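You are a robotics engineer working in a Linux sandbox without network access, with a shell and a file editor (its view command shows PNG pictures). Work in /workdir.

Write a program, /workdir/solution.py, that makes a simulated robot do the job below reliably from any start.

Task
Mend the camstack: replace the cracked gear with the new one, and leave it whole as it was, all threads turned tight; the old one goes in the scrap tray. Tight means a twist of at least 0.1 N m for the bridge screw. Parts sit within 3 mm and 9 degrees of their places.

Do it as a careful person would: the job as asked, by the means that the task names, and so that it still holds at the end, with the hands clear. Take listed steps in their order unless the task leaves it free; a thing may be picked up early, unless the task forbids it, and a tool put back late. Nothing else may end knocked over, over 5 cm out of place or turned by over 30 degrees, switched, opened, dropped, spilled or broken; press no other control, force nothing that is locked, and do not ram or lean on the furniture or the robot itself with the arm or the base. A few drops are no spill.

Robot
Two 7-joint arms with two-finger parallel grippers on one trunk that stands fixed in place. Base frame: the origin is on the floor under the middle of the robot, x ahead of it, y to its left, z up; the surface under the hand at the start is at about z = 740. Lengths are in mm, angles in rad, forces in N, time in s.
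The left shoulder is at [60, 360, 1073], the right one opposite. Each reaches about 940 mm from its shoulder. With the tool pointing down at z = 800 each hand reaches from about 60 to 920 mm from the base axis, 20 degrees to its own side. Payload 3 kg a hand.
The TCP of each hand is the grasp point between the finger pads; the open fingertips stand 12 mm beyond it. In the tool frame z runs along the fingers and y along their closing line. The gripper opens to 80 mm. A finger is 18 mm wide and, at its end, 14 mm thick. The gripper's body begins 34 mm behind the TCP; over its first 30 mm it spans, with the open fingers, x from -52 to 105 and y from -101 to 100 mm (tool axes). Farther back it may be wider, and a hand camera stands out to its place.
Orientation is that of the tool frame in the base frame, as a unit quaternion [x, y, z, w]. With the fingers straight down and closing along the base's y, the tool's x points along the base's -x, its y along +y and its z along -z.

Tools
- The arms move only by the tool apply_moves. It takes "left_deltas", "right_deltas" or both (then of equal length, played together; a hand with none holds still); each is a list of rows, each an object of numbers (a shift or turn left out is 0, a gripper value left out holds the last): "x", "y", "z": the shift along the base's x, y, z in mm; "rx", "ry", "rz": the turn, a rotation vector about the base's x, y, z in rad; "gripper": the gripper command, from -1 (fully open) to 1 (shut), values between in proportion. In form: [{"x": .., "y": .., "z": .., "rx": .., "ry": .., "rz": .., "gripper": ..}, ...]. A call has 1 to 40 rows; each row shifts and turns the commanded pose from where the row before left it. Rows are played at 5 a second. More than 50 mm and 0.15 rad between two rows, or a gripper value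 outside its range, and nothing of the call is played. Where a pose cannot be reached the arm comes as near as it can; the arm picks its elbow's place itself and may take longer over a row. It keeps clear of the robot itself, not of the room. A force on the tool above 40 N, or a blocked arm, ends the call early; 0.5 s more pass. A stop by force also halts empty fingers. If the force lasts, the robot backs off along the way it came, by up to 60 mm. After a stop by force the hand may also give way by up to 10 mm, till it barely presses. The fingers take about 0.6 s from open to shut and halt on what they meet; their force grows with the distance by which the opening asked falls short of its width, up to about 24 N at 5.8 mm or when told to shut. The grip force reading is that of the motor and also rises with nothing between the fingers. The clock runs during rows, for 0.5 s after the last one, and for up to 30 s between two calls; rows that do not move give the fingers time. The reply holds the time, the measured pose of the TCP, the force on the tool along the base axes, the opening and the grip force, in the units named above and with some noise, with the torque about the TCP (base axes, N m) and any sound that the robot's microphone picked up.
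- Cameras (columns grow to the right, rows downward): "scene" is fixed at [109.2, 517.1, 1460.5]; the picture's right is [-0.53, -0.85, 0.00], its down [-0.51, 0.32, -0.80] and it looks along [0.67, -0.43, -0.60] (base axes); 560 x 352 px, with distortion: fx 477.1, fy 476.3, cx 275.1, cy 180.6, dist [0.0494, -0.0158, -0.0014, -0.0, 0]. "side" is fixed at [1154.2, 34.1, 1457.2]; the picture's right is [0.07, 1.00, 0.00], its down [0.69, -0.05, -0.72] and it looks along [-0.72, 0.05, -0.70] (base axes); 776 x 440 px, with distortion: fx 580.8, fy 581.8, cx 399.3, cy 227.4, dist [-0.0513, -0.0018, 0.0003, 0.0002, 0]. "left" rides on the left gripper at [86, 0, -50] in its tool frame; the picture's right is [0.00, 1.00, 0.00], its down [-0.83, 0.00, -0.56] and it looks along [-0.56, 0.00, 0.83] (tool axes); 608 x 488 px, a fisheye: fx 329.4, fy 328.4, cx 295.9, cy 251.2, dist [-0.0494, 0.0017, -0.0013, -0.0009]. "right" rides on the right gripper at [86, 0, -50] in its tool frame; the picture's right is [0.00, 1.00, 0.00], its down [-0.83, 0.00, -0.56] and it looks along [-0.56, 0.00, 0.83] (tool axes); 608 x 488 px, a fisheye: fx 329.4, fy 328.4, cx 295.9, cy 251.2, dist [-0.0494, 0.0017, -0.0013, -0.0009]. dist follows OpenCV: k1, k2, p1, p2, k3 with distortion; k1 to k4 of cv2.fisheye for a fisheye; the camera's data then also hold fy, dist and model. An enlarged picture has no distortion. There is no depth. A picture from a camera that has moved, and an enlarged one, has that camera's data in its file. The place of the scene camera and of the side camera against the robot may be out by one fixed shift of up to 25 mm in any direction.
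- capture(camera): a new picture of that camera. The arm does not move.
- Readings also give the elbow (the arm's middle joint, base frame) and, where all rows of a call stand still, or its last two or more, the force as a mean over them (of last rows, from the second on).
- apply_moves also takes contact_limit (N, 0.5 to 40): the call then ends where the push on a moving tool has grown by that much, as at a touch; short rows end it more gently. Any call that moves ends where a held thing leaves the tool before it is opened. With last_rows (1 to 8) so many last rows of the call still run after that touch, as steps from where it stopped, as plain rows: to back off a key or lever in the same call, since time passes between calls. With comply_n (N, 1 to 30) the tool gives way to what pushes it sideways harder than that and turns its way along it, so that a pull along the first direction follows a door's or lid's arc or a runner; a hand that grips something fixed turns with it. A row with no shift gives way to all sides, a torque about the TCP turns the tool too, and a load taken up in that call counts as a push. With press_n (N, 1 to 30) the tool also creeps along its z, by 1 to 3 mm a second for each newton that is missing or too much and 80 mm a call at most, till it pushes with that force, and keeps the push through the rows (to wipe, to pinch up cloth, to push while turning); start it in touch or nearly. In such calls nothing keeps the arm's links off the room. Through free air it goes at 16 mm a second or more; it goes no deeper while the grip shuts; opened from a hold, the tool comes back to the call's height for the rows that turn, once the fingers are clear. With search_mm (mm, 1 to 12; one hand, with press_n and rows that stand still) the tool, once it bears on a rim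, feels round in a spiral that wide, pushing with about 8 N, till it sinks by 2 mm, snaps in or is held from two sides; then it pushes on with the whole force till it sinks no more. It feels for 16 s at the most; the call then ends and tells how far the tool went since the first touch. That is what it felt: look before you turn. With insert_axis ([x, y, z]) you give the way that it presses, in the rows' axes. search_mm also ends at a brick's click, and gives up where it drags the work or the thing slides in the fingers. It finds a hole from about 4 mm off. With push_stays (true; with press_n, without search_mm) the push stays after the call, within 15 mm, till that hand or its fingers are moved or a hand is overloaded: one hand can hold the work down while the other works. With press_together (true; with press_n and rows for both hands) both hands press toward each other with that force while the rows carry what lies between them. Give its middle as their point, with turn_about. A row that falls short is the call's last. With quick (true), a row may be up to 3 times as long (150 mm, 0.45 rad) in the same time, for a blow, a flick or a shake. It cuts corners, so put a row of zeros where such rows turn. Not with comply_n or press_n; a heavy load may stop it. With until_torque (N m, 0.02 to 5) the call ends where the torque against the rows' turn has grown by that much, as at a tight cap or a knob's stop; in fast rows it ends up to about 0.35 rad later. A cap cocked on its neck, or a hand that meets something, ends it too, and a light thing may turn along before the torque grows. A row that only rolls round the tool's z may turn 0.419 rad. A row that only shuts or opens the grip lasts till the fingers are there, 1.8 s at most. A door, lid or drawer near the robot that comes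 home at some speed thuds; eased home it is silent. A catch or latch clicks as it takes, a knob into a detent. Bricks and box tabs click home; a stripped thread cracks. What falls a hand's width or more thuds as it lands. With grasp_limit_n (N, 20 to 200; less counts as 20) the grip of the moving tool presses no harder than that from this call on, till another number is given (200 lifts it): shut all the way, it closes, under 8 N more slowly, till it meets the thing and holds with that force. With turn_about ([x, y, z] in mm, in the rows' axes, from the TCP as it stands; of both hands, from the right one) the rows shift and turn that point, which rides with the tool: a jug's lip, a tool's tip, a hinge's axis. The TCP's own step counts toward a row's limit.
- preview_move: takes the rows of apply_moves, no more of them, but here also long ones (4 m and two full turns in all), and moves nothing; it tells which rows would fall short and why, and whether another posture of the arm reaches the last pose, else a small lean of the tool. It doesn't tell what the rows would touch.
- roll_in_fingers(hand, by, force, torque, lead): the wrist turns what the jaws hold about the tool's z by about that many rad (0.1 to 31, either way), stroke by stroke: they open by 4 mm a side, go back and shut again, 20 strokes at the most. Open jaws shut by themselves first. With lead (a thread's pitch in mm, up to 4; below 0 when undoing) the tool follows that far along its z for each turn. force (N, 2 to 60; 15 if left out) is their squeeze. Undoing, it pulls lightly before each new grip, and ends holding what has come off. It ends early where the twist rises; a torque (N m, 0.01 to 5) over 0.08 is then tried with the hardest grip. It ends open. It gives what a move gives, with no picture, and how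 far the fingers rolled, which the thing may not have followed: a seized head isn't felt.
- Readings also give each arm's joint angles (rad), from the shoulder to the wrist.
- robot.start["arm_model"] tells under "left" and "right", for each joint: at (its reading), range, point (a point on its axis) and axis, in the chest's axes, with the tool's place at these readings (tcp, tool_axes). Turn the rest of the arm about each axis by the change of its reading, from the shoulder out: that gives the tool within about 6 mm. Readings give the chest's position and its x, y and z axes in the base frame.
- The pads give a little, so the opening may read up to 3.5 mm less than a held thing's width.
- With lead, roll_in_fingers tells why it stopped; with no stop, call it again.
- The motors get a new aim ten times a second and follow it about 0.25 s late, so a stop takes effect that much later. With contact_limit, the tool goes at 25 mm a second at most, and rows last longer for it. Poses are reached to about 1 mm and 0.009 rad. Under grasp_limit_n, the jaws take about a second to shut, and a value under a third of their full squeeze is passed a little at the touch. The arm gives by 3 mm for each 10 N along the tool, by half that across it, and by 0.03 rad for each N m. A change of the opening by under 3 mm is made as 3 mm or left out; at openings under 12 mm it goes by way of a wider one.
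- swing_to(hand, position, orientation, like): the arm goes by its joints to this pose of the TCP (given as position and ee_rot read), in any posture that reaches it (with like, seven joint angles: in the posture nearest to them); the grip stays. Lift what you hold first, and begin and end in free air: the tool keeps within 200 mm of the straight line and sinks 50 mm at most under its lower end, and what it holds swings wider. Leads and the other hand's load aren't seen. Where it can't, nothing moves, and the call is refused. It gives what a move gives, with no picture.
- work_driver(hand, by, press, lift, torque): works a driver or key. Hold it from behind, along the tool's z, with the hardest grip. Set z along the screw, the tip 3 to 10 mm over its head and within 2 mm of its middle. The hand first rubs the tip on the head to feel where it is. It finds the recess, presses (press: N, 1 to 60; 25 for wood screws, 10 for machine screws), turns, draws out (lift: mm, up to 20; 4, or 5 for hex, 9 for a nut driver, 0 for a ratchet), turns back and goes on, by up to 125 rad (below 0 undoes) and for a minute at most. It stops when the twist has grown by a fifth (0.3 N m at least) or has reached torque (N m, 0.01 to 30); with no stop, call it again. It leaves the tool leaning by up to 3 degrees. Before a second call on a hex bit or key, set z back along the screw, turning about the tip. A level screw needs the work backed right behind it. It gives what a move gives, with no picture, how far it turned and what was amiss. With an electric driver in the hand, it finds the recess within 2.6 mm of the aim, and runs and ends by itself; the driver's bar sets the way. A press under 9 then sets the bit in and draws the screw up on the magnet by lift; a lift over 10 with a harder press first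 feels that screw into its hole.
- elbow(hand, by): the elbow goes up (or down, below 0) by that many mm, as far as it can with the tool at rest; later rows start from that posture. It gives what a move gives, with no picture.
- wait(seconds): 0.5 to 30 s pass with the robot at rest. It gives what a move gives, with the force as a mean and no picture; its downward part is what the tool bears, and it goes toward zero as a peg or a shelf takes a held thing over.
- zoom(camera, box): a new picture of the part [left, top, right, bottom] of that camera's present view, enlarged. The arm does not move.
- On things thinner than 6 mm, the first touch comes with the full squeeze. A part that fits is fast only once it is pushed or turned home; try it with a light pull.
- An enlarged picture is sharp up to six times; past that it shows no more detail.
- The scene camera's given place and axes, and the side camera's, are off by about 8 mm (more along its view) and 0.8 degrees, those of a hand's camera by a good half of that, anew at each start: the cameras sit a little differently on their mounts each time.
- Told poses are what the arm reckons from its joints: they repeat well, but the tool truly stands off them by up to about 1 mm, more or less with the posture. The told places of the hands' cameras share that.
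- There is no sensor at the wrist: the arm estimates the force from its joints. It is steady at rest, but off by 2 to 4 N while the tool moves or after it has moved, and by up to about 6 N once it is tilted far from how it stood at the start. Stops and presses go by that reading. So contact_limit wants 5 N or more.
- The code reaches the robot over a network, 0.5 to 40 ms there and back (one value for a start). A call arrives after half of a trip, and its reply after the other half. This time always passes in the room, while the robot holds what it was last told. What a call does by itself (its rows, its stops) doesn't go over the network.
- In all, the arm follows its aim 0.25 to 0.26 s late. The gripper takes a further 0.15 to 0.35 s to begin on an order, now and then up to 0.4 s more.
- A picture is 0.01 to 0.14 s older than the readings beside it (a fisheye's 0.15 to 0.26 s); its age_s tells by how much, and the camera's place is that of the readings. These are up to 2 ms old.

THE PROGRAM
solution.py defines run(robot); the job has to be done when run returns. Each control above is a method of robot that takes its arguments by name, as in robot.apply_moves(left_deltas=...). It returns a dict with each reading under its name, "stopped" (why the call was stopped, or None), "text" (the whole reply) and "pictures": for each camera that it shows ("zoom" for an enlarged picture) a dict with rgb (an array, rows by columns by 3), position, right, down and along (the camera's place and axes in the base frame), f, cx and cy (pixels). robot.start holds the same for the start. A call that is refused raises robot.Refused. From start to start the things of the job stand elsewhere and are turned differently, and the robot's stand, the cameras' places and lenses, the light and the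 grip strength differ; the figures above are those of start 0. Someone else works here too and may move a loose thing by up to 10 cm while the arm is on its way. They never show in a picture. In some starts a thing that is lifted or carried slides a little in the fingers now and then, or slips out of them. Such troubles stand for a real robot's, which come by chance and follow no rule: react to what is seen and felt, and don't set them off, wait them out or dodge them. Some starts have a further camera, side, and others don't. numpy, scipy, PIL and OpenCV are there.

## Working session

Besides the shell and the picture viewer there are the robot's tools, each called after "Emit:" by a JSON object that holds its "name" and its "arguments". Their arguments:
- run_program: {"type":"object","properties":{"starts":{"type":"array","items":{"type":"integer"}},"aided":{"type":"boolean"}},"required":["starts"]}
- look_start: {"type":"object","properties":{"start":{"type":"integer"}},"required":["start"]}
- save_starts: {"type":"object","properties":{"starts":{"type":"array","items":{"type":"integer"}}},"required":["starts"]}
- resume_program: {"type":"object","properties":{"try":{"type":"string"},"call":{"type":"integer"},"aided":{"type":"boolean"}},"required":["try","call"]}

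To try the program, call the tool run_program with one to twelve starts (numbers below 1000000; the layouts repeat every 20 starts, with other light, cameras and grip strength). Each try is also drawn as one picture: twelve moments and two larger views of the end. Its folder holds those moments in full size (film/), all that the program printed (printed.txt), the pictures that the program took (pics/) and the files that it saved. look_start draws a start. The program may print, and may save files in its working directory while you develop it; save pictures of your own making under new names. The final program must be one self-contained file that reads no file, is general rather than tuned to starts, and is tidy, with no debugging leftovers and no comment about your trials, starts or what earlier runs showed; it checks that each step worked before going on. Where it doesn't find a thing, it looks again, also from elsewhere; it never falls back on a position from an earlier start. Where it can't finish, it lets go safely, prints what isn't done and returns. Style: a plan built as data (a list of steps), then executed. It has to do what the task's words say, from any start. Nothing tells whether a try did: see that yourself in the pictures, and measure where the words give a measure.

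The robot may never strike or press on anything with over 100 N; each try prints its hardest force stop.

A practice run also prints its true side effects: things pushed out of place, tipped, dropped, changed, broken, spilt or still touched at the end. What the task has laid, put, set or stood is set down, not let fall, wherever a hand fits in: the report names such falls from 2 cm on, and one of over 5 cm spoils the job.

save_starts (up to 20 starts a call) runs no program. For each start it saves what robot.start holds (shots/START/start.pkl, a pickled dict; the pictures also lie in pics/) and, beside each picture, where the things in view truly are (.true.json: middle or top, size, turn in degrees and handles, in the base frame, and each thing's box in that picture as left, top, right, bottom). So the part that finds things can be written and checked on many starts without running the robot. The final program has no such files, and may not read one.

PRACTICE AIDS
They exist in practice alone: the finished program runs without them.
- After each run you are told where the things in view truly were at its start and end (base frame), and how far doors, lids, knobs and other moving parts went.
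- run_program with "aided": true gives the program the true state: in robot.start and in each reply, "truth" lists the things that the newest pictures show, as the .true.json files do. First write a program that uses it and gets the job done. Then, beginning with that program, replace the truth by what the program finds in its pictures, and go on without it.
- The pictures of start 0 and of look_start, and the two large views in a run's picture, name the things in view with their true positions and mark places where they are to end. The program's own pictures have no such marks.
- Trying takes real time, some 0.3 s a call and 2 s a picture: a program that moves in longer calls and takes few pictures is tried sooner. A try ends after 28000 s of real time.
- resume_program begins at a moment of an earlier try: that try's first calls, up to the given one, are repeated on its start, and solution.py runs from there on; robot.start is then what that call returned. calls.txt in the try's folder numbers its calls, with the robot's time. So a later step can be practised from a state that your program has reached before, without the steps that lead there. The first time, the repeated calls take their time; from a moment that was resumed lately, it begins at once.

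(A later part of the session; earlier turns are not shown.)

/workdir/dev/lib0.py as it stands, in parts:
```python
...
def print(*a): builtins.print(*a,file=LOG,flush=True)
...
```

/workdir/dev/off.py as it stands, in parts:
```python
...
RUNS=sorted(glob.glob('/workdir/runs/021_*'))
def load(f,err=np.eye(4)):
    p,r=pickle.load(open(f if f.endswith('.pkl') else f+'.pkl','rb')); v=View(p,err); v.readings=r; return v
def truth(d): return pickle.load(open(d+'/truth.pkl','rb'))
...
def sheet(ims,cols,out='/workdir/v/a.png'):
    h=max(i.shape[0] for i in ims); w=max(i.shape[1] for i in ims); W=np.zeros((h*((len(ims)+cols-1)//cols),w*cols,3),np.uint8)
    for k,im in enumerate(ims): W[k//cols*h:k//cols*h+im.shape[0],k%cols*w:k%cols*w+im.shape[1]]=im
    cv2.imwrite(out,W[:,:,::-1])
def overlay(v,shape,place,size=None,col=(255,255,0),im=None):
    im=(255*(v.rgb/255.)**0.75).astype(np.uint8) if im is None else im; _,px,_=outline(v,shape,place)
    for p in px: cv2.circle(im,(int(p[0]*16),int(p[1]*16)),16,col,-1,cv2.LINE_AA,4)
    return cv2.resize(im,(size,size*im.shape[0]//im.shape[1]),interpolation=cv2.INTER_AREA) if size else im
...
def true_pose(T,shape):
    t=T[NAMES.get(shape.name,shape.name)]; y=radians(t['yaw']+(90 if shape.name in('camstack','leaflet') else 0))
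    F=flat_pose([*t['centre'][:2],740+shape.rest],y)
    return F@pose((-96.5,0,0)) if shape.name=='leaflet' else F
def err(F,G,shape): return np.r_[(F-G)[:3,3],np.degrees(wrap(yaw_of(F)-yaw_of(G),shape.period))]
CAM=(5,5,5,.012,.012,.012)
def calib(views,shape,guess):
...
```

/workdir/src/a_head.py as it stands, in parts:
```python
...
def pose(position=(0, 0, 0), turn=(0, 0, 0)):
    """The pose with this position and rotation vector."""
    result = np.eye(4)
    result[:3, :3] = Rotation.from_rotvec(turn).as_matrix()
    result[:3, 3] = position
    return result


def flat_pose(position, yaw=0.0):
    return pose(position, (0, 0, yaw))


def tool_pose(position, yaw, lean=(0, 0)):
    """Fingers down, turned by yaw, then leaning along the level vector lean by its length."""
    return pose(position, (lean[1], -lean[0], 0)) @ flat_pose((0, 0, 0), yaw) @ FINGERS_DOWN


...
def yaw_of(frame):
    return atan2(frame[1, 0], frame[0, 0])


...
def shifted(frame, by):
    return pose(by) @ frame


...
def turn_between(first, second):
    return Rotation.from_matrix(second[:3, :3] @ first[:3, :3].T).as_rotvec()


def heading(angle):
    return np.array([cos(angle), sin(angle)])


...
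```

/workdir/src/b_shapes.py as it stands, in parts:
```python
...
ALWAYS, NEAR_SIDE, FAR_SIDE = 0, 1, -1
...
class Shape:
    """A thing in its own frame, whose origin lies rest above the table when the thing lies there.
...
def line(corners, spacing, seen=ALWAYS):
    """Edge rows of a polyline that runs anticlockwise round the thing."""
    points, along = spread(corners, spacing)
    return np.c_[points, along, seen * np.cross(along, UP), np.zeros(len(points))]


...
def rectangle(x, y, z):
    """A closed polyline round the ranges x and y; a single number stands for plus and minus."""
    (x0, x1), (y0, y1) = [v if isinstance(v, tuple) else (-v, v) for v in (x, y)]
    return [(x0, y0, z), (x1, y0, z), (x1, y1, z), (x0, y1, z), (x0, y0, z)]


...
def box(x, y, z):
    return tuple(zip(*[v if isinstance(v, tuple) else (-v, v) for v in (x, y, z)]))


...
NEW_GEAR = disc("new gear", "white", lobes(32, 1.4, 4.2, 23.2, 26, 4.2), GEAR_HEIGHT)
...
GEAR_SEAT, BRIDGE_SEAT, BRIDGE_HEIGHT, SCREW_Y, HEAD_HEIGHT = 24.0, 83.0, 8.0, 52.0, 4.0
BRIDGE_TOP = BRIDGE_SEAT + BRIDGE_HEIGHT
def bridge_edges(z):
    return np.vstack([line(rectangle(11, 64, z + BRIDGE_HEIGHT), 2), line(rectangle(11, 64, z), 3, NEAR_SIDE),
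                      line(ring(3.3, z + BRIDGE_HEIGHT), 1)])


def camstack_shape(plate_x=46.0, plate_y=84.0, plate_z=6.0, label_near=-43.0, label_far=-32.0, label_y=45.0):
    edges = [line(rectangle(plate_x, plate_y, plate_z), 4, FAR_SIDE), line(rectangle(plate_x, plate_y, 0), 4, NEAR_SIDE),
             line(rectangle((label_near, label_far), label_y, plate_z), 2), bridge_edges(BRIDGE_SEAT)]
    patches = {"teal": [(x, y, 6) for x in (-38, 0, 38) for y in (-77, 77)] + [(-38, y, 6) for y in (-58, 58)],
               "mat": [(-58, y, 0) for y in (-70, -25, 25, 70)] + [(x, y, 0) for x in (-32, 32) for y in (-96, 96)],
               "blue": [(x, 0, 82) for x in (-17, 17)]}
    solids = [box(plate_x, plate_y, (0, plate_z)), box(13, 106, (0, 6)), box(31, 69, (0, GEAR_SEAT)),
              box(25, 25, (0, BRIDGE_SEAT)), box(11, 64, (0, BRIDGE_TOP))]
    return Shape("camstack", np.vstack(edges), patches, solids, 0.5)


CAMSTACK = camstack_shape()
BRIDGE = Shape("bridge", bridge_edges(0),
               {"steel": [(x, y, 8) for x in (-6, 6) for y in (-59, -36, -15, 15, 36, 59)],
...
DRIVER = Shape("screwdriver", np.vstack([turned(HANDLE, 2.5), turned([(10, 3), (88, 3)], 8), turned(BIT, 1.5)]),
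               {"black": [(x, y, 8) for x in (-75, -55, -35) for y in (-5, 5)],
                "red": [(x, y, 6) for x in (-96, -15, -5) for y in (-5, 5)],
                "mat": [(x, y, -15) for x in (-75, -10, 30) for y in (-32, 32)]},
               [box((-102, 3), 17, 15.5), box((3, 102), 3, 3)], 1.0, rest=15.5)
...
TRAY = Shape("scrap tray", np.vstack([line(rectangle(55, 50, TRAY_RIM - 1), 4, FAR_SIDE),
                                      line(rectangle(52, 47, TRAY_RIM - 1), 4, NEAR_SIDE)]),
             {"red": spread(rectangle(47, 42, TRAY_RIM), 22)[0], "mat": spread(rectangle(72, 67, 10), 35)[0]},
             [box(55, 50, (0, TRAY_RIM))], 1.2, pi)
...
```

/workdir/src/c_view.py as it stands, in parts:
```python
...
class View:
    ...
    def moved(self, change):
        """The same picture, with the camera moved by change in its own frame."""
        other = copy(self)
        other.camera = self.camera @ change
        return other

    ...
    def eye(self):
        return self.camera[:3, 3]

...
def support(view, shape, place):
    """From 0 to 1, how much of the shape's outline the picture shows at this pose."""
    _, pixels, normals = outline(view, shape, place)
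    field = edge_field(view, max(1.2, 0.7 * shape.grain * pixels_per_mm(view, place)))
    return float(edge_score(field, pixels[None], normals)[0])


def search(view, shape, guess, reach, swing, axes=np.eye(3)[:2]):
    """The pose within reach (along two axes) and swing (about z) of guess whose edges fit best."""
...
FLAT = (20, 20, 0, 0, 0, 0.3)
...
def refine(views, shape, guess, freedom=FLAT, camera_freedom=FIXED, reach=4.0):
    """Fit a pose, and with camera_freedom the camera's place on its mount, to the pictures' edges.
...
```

View /workdir/runs/022_start8/film.png

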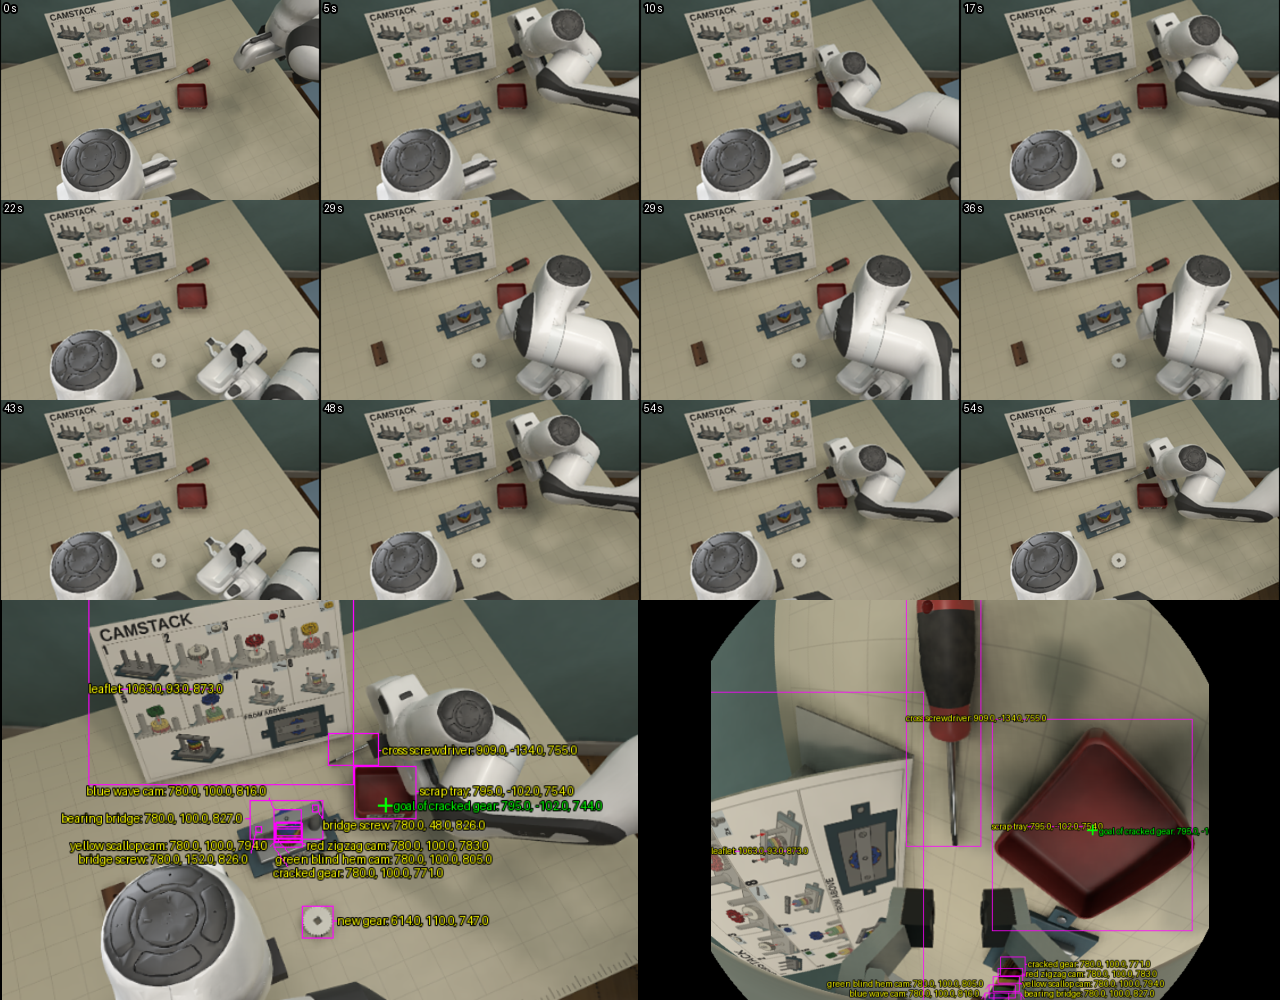

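```bash
cd /workdir
ls runs/019_start4/*.png runs/013_start4/*.png runs/011_start4/*.png | tr '\n' ' '; python3 - <<'E'
exec(open('dev/off.py').read())
ims=[load(f).rgb for f in ('runs/022_start11/lheld','runs/022_start11/lover','runs/022_start11/ho','runs/022_start11/up')]
ims+= [cv2.resize(load(f).rgb,(488,488)) for f in sorted(glob.glob('runs/019_start4/*.pkl'))[:2]]
sheet(ims,3)
E
```

```text
runs/011_start4/d0.png runs/011_start4/d1.png runs/011_start4/d2.png runs/011_start4/d3.png runs/011_start4/d4.png runs/011_start4/d5.png runs/011_start4/d6.png runs/011_start4/d7.png runs/011_start4/film.png runs/011_start4/s5.png runs/013_start4/film.png runs/013_start4/w152_2.png runs/013_start4/w152_3.png runs/013_start4/w152_8.png runs/013_start4/w48_3.png runs/013_start4/w48_8.png runs/019_start4/a.png runs/019_start4/ae.png runs/019_start4/b.png runs/019_start4/be.png runs/019_start4/c.png runs/019_start4/ce.png runs/019_start4/d.png runs/019_start4/de.png runs/019_start4/film.png 
```

View /workdir/v/a.png

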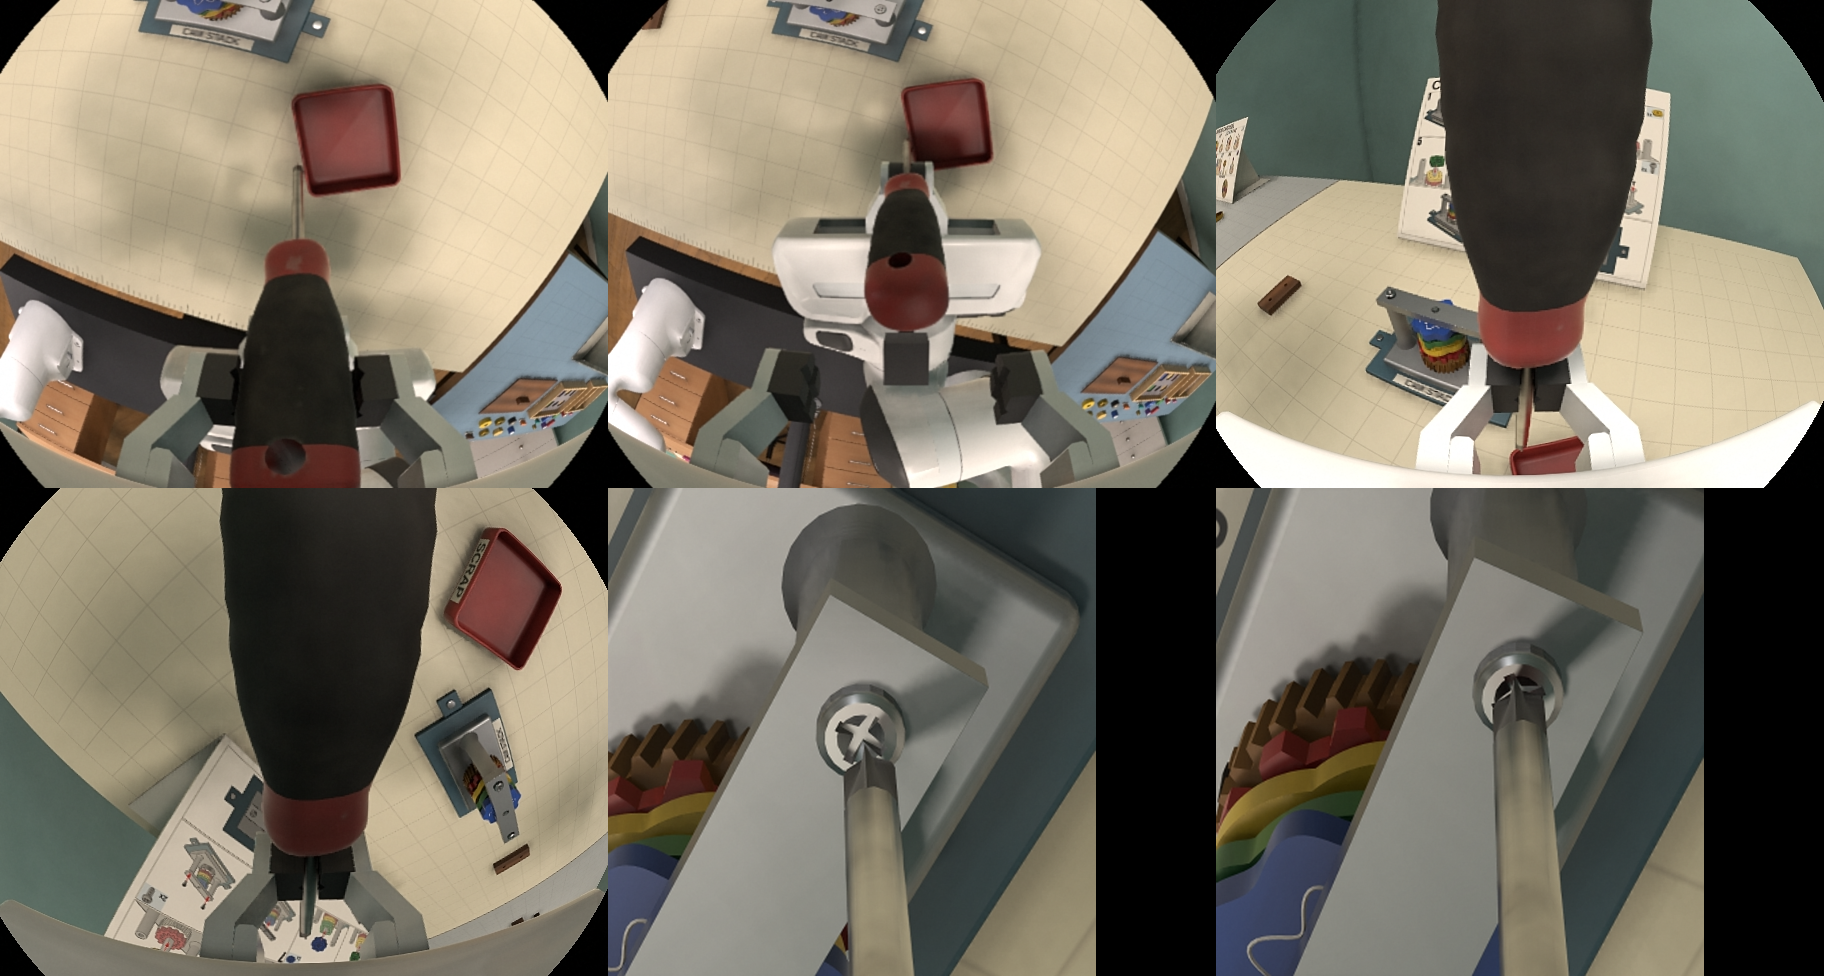

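```bash
cd /workdir; python3 - <<'E'
s=open('src/b_shapes.py').read()
a=s.index('def camstack_shape'); b=s.index('BRIDGE = Shape')
s=s[:a]+'''CAMSTACK = Shape("camstack",
                 np.vstack([line(rectangle(48.3, 85, 6.3), 4, FAR_SIDE), line(rectangle(48.3, 85, 0), 4, NEAR_SIDE),
                            line(rectangle((-45.4, -33.8), 45.1, 8.4), 2), bridge_edges(BRIDGE_SEAT)]),
                 {"teal": [(x, y, 6) for x in (-38, 0, 38) for y in (-77, 77)] + [(-38, y, 6) for y in (-58, 58)],
                  "mat": [(-58, y, 0) for y in (-70, -25, 25, 70)] + [(x, y, 0) for x in (-32, 32) for y in (-96, 96)],
                  "blue": [(x, 0, 82) for x in (-17, 17)]},
                 [box(48.3, 85, (0, 6.3)), box(13, 106, (0, 6)), box(33, 70, (0, GEAR_SEAT)),
                  box(25, 25, (0, BRIDGE_SEAT)), box(11, 64, (0, BRIDGE_TOP))], 0.5)
'''+s[b:]
open('src/b_shapes.py','w').write(s)
E
cat > dev/t1.py <<'E'
exec(open('/workdir/dev/off.py').read())
import time
out={}
for d in RUNS:
    T=truth(d); G=true_pose(T,CAMSTACK); rng=np.random.default_rng(1)
    vs=[load(f'{d}/cl{i}') for i in range(3)]
    t=time.time(); g0=shifted(G,[*rng.normal(0,6,2),0])@flat_pose((0,0,0),0.03)
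    P=[search(v,CAMSTACK,g0,22,0.08) for v in vs]
    g,e=calib(vs,CAMSTACK,g0)
    vr=[load(f'{d}/cr{i}') for i in range(2)]; gr,er=calib(vr,CAMSTACK,g)
    print(d[-7:],err(g,G,CAMSTACK),e[:3,3],np.degrees(turn_between(np.eye(4),e)),[round(support(v.moved(e),CAMSTACK,g),2) for v in vs],[round(support(v,CAMSTACK,p),2) for v,p in zip(vs,P)],'R',err(gr,G,CAMSTACK),[round(support(v.moved(er),CAMSTACK,gr),2) for v in vr],'%.1fs'%(time.time()-t))
    out[d]=(g,e,gr,er)
pickle.dump(out,open('/workdir/v/cal.pkl','wb'))
E
python3 dev/t1.py
```

```text
start10 [0.35 0.52 0.   0.02] [-0.94  1.24  4.08] [-0.26 -0.05  0.2 ] [0.79, 0.74, 0.8] [0.7, 0.66, 0.81] R [-0.08 -0.03  0.    1.44] [0.77, 0.75] 9.7s
start11 [-0.75 -0.44  0.   -1.38] [1.86 1.14 5.42] [ 0.16 -1.13  0.77] [0.76, 0.76, 0.79] [0.63, 0.64, 0.61] R [-1.13  0.36  0.    3.54] [0.84, 0.76] 9.6s
start13 [-0.48 -0.24  0.   -0.01] [ 3.3  -2.57  2.07] [ 0.28  0.03 -0.21] [0.77, 0.74, 0.79] [0.64, 0.66, 0.68] R [ 0.73 -1.26  0.   -1.46] [0.7, 0.71] 9.8s
start15 [-0.13 -0.37  0.    0.78] [-3.19 -0.6   2.15] [ 0.29  0.37 -0.92] [0.78, 0.75, 0.81] [0.7, 0.73, 0.79] R [-0.32 -0.84  0.   -2.25] [0.73, 0.71] 9.4s
start16 [-0.69  1.04  0.   -0.07] [1.75 2.83 4.88] [-0.03 -0.56  0.17] [0.77, 0.76, 0.78] [0.68, 0.71, 0.71] R [ 1.66 -0.13  0.    2.61] [0.81, 0.72] 9.8s
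start21 [-0.12  0.4   0.    0.34] [-5.8   4.51  7.89] [ 0.03  0.16 -0.51] [0.78, 0.75, 0.77] [0.63, 0.61, 0.65] R [ 1.26  0.5   0.   -1.6 ] [0.74, 0.73] 9.9s
start23 [-0.21  1.22  0.    0.1 ] [4.55 3.34 8.2 ] [ 0.88  0.22 -0.18] [0.75, 0.74, 0.78] [0.54, 0.52, 0.63] R [ 0.37  0.6   0.   -1.27] [0.74, 0.78] 9.9s
start26 [ 0.18 -1.38  0.    0.09] [ 2.98 -0.44 -2.97] [-1.02 -0.17  0.14] [0.74, 0.72, 0.74] [0.75, 0.66, 0.74] R [-0.45 -0.72  0.    3.45] [0.83, 0.73] 10.0s
start34 [ 0.21 -1.37  0.    0.47] [ 1.3  -3.13 -0.88] [ 0.07  0.13 -0.48] [0.75, 0.74, 0.81] [0.71, 0.74, 0.82] R [-0.21 -1.22  0.   -2.38] [0.71, 0.69] 10.0s
start37 [0.79 0.57 0.   0.61] [ 1.55  5.87 11.59] [ 1.8   0.37 -0.05] [0.52, 0.32, 0.49] [0.37, 0.38, 0.46] R [ 0.38 -1.11  0.    3.85] [0.84, 0.74] 10.1s
start39 [ 0.17 -1.12  0.    0.15] [0.24 3.19 0.3 ] [-0.39  0.26  0.01] [0.75, 0.75, 0.79] [0.75, 0.67, 0.75] R [-1.84  0.15  0.    4.45] [0.84, 0.75] 10.3s
_start8 [ 0.14 -0.24  0.   -0.11] [-0.5  -1.05 -5.88] [-0.64 -0.43  0.02] [0.78, 0.74, 0.81] [0.73, 0.67, 0.7] R [-0.02  0.98  0.    1.25] [0.74, 0.74] 9.1s
```

```bash
cd /workdir; python3 - <<'E'
exec(open('dev/off.py').read())
C=pickle.load(open('v/cal.pkl','rb')); d='/workdir/runs/021_start37'; g,e,_,_=C[d]
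vs=[load(f'{d}/cl{i}') for i in range(3)]
ims=[overlay(v.moved(e),CAMSTACK,g,600) for v in vs]
for reach in (16,10,5,3):
    g,ch=refine([v.moved(e) for v in vs],CAMSTACK,g,FLAT,CAM,reach); e=e@ch
    print(g[:3,3],np.degrees(yaw_of(g)),e[:3,3],np.degrees(turn_between(np.eye(4),e)),[round(support(v.moved(e),CAMSTACK,g),2) for v in vs])
ims+=[overlay(v.moved(e),CAMSTACK,g,600) for v in vs]
sheet(ims,3)
E
```

```text
[680.8  100.06 740.  ] 0.2788394929661673 [-0.8  -1.87 15.57] [0.3  0.23 0.04] [0.78, 0.71, 0.77]
[680.82  99.57 740.  ] 0.26226118292553185 [ 0.35 -1.31 14.35] [ 0.46 -0.19 -0.12] [0.76, 0.74, 0.8]
[680.83  99.47 740.  ] -0.012874423652008407 [ 1.14 -1.05 14.25] [ 0.54 -0.48  0.07] [0.76, 0.74, 0.8]
[680.83  99.47 740.  ] -0.366348303217196 [ 1.62 -1.04 14.25] [ 0.54 -0.68  0.37] [0.76, 0.74, 0.8]
```

View /workdir/v/a.png

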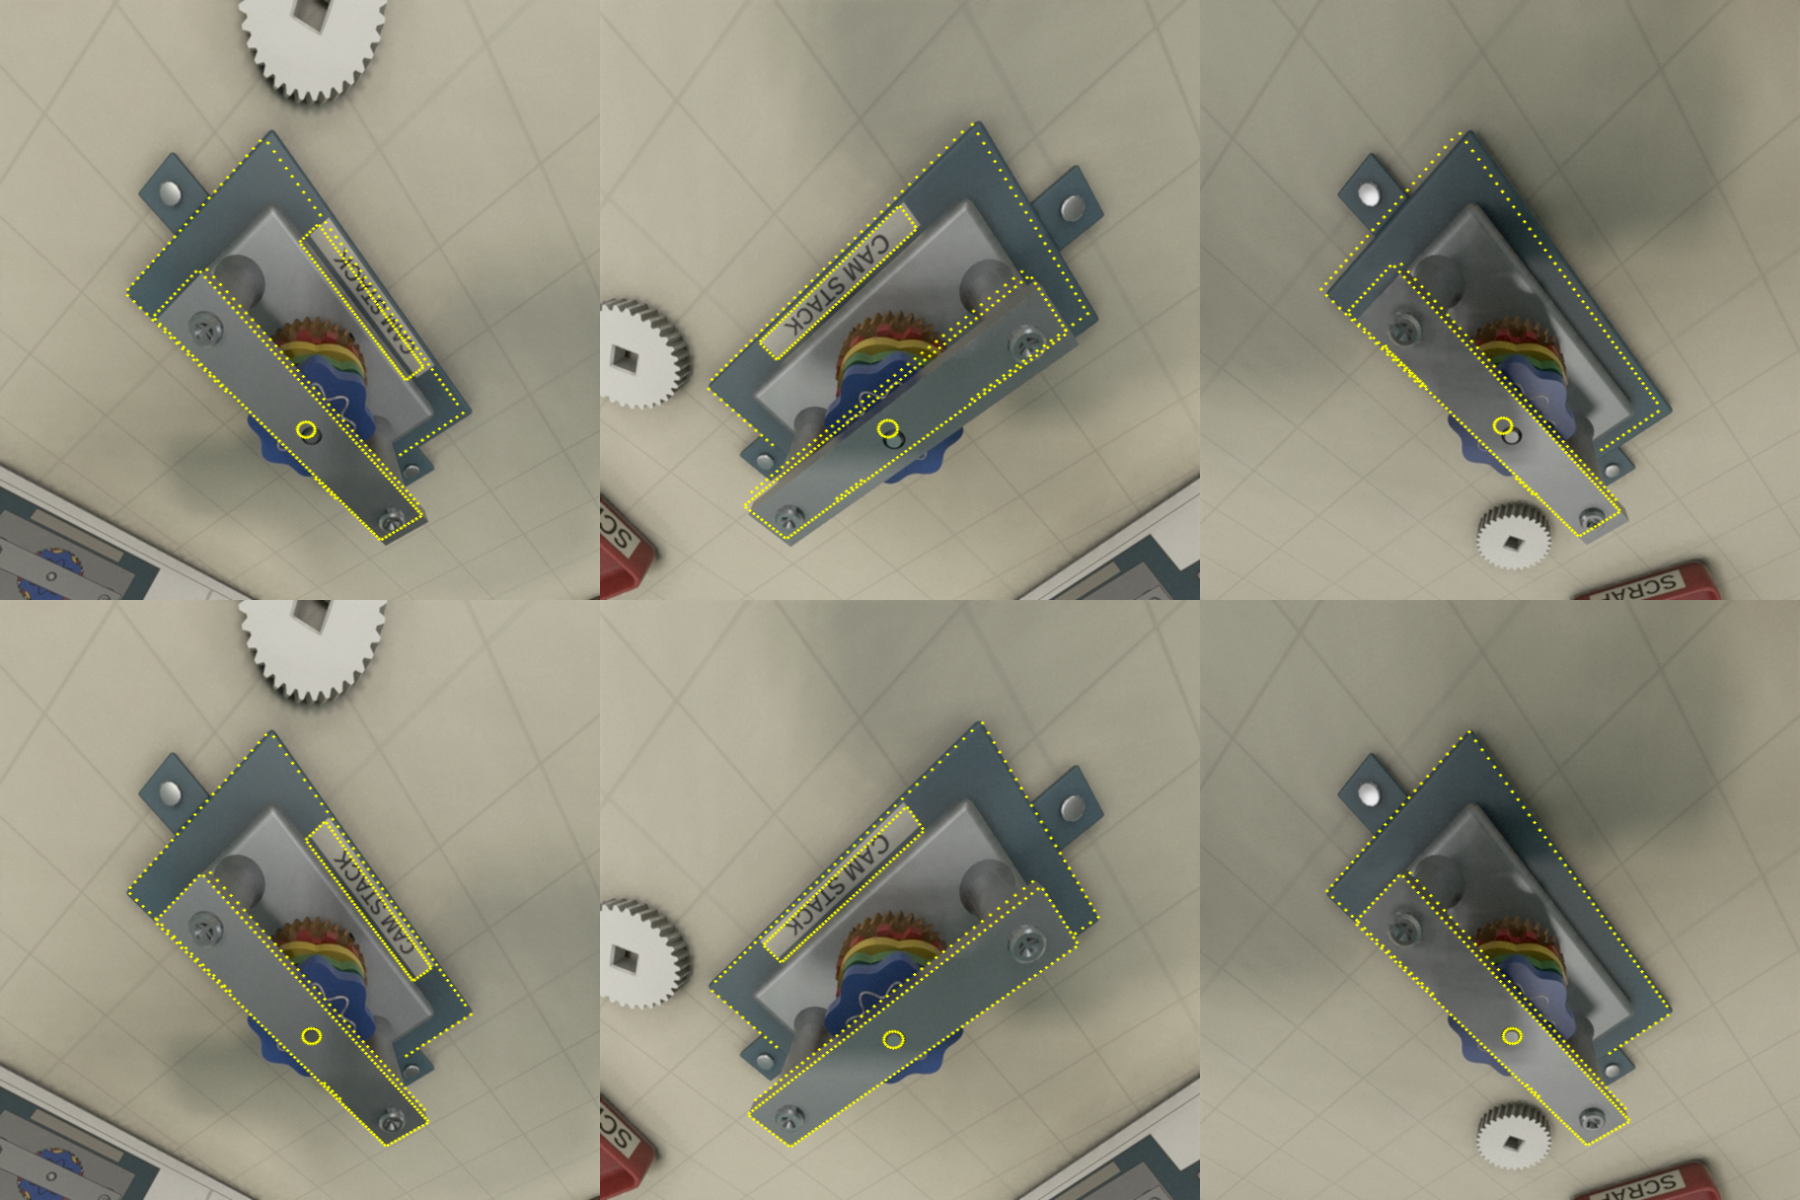

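```bash
cd /workdir; cat > dev/t1.py <<'E'
exec(open('/workdir/dev/off.py').read())
import time
def calib(views,guess,freedom):
    P=[refine([v],CAMSTACK,search(v,CAMSTACK,guess,25,0.08),(20,20,20,0,0,.3),reach=14)[0] for v in views]
    A=np.vstack([np.c_[np.eye(3)[:,:2],-v.camera[:3,:3]] for v in views]); b=np.concatenate([p[:3,3]-guess[:3,3] for p in P])
    x=np.linalg.lstsq(A,b,rcond=None)[0]
    g=flat_pose(guess[:3,3]+[x[0],x[1],0],0); e=pose(x[2:])
    for reach in (12,4):
        g,ch=refine([v.moved(e) for v in views],CAMSTACK,g,freedom,(5,5,8,.012,.012,.012),reach); e=e@ch
    return g,e
out={}
for d in RUNS:
    T=truth(d); G=true_pose(T,CAMSTACK); rng=np.random.default_rng(1)
    vs=[load(f'{d}/cl{i}') for i in range(3)]
    t=time.time(); g0=shifted(G,[*rng.normal(0,6,2),0])@flat_pose((0,0,0),0.03)
    g,e=calib(vs,g0,(20,20,0,0,0,0))
    vr=[load(f'{d}/cr{i}') for i in range(2)]; gr,er=calib(vr,g,(20,20,0,0,0,0))
    print(d[-7:],err(g,G,CAMSTACK)[:2],e[:3,3],np.degrees(turn_between(np.eye(4),e)),[round(support(v.moved(e),CAMSTACK,g),2) for v in vs],'R',err(gr,G,CAMSTACK)[:2],er[:3,3],np.degrees(turn_between(np.eye(4),er)),[round(support(v.moved(er),CAMSTACK,gr),2) for v in vr],'%.1fs'%(time.time()-t))
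    out[d]=(g,e,gr,er)
pickle.dump(out,open('/workdir/v/cal.pkl','wb'))
E
python3 dev/t1.py; cat > dev/t2.py <<'E'
exec(open('/workdir/dev/off.py').read())
import time
C=pickle.load(open('/workdir/v/cal.pkl','rb')); rng=np.random.default_rng(0)
for shape,tag,reach,swing in ((NEW_GEAR,'gear',8,pi/4),(DRIVER,'driver',15,0.2),(TRAY,'tray',12,pi/2)):
    print(shape.name); ims=[]
    for d in RUNS:
        T=truth(d); G=true_pose(T,shape); _,e,_,er=C[d]
        left=tag=='gear' and G[1,3]>-60
        v=load(f'{d}/{tag}',e if left else er); t=time.time()
        g0=shifted(G,[*rng.uniform(-5,5,2),0])@flat_pose((0,0,0),rng.uniform(-1,1)*swing*0.8)
        p=refine([v],shape,search(v,shape,g0,reach,swing))[0]
        alt=[support(v,shape,p@flat_pose((0,0,0),a)) for a in ((np.radians([11.25,22.5,-11.25,45])) if tag=='gear' else (pi,) if tag=='driver' else (pi/2,))]
        print(' ',d[-7:],err(p,G,shape),'%.2f'%support(v,shape,p),np.array(alt),'%.1fs'%(time.time()-t)); ims.append(overlay(v,shape,p,300))
    sheet(ims,6,f'/workdir/v/{tag}.png')
sheet([cv2.imread(f'/workdir/v/{t}.png')[:,:,::-1] for t in('gear','driver','tray')],1)
E
python3 dev/t2.py
```

```text
start10 [0.35 0.51] [-0.91  1.24  4.1 ] [-0.26 -0.07  0.21] [0.79, 0.73, 0.8] R [ 0.42 -0.87] [-4.29 -2.14  1.1 ] [-0.07 -0.22 -0.29] [0.76, 0.75] 8.6s
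start11 [-0.75 -0.47] [-0.12  1.14  5.44] [ 0.15 -0.35 -0.36] [0.76, 0.76, 0.79] R [-0.82  1.32] [-4.24 -2.22 -4.62] [-0.8   0.29  0.26] [0.77, 0.73] 6.2s
start13 [-0.48 -0.25] [ 3.29 -2.57  2.08] [ 0.28  0.04 -0.22] [0.77, 0.74, 0.79] R [ 0.85 -1.38] [-3.72  2.33  9.  ] [0.17 0.46 0.18] [0.71, 0.69] 6.7s
start15 [-0.14 -0.36] [-2.02 -0.62  2.12] [ 0.29 -0.07 -0.27] [0.78, 0.75, 0.81] R [-0.82 -0.15] [2.84 1.66 6.18] [ 0.07 -0.37  0.51] [0.73, 0.72] 6.8s
start16 [-0.69  1.03] [1.62 2.81 4.91] [-0.04 -0.51  0.11] [0.77, 0.76, 0.78] R [0.72 0.79] [-1.12 -4.47 -1.37] [-1.28  0.18 -0.13] [0.81, 0.66] 6.3s
start21 [-0.12  0.4 ] [-5.33  4.49  7.88] [ 0.03 -0.03 -0.22] [0.78, 0.75, 0.77] R [ 1.81 -0.36] [0.28 5.59 7.84] [-0.17  0.43 -0.57] [0.74, 0.72] 6.2s
start23 [-0.19  1.06] [7.05 1.6  8.45] [ 0.28 -0.63 -0.44] [0.8, 0.69, 0.81] R [0.2  1.03] [-5.29 -4.42  0.83] [-1.16  0.27  0.35] [0.75, 0.76] 6.2s
start26 [ 0.18 -1.26] [ 1.77 -1.52 -2.47] [-1.36  0.21  0.38] [0.73, 0.75, 0.74] R [-0.35  1.52] [ 4.07 -7.33 -5.63] [-0.75  0.63  0.52] [0.81, 0.68] 6.5s
start34 [ 0.21 -1.38] [ 2.02 -3.12 -0.88] [ 0.07 -0.13 -0.1 ] [0.75, 0.74, 0.81] R [-1.04  0.46] [-0.72 -5.1   5.61] [-1.11  0.55 -0.12] [0.8, 0.69] 6.2s
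start37 [0.8  1.45] [ 1.41  2.73 15.02] [1.3  0.01 0.41] [0.69, 0.53, 0.52] R [0.09 0.14] [-4.97 -3.25  1.27] [-0.68  0.64  0.27] [0.83, 0.71] 6.1s
start39 [ 0.17 -1.11] [0.44 3.19 0.32] [-0.4   0.18  0.13] [0.75, 0.75, 0.78] R [-2.    1.77] [-1.19 -2.19  0.95] [-1.45  0.53  0.17] [0.83, 0.71] 7.2s
_start8 [ 0.14 -0.22] [-0.71 -1.1  -5.95] [-0.66 -0.35 -0.07] [0.78, 0.74, 0.81] R [-0.39  0.07] [-0.76 -2.68  7.07] [-0.75 -0.45 -0.64] [0.78, 0.77] 8.6s
new gear
  start10 [ 0.57 -1.15  0.   -0.52] 0.83 [0.72 0.64 0.72 0.6 ] 2.0s
  start11 [-1.19 -0.87  0.    0.  ] 0.85 [0.73 0.62 0.73 0.6 ] 2.1s
  start13 [ 0.   -0.38  0.    0.04] 0.86 [0.73 0.67 0.73 0.63] 2.1s
  start15 [ 0.42 -1.34  0.   -0.21] 0.87 [0.74 0.67 0.72 0.61] 2.1s
  start16 [ 0.83  0.61  0.   -0.41] 0.84 [0.71 0.63 0.71 0.58] 2.1s
  start21 [ 0.68 -1.22  0.    0.08] 0.85 [0.73 0.67 0.72 0.63] 2.2s
  start23 [-0.93 -0.31  0.    0.04] 0.79 [0.68 0.6  0.68 0.55] 2.2s
  start26 [-1.5  -0.17  0.   -0.04] 0.84 [0.73 0.65 0.73 0.6 ] 2.2s
  start34 [ 0.24 -0.84  0.   -0.15] 0.87 [0.71 0.65 0.74 0.63] 2.1s
  start37 [ 3.02  0.15  0.   -0.42] 0.82 [0.7  0.6  0.69 0.59] 2.0s
  start39 [-2.51  0.85  0.   -0.65] 0.84 [0.71 0.65 0.71 0.58] 2.0s
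  _start8 [ 0.16  0.65  0.   -0.07] 0.85 [0.72 0.64 0.72 0.6 ] 2.0s
screwdriver
  start10 [-2.91 -4.56  0.    2.99] 0.93 [0.1] 0.3s
  start11 [-2.53 -0.86  0.    0.75] 0.89 [0.01] 0.2s
  start13 [-1.02 -5.88  0.    1.28] 0.88 [0.03] 0.3s
  start15 [-2.37 -4.63  0.    0.89] 0.84 [0.02] 0.3s
  start16 [-1.37 -4.01  0.    2.  ] 0.89 [-0.08] 0.3s
  start21 [-1.26 -3.73  0.    0.97] 0.89 [0.08] 0.3s
  start23 [-1.8  -3.08  0.    0.82] 0.87 [-0.02] 0.3s
  start26 [-0.62 -3.32  0.    1.01] 0.92 [-0.02] 0.3s
  start34 [-0.7  -3.89  0.    1.58] 0.91 [-0.02] 0.3s
  start37 [-2.24 -3.03  0.    1.07] 0.90 [0.01] 0.3s
  start39 [-2.28 -1.86  0.    1.64] 0.91 [0.01] 0.3s
  _start8 [-2.51 -5.11  0.    4.68] 0.84 [0.08] 0.3s
scrap tray
  start10 [-0.44 -1.3   0.    0.06] 0.91 [0.56] 0.3s
  start11 [-1.68  0.77  0.    0.58] 0.90 [0.15] 0.4s
  start13 [-0.18 -1.62  0.   -0.41] 0.89 [0.53] 0.3s
  start15 [-1.8   0.22  0.    0.29] 0.90 [0.56] 0.4s
  start16 [ 0.93  0.57  0.   -0.33] 0.90 [0.36] 0.3s
  start21 [-0.09 -1.46  0.   -0.04] 0.90 [0.15] 0.3s
  start23 [ 0.81 -0.55  0.    0.08] 0.83 [0.2] 0.4s
  start26 [-1.07  1.15  0.   -0.3 ] 0.90 [0.71] 0.4s
  start34 [-0.53  0.3   0.   -0.33] 0.87 [0.54] 0.4s
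  start37 [-0.32 -0.76  0.    0.18] 0.88 [0.55] 0.3s
  start39 [-1.99  1.19  0.    0.91] 0.90 [0.26] 0.3s
  _start8 [-1.26  1.54  0.   -0.34] 0.87 [0.33] 0.4s
```

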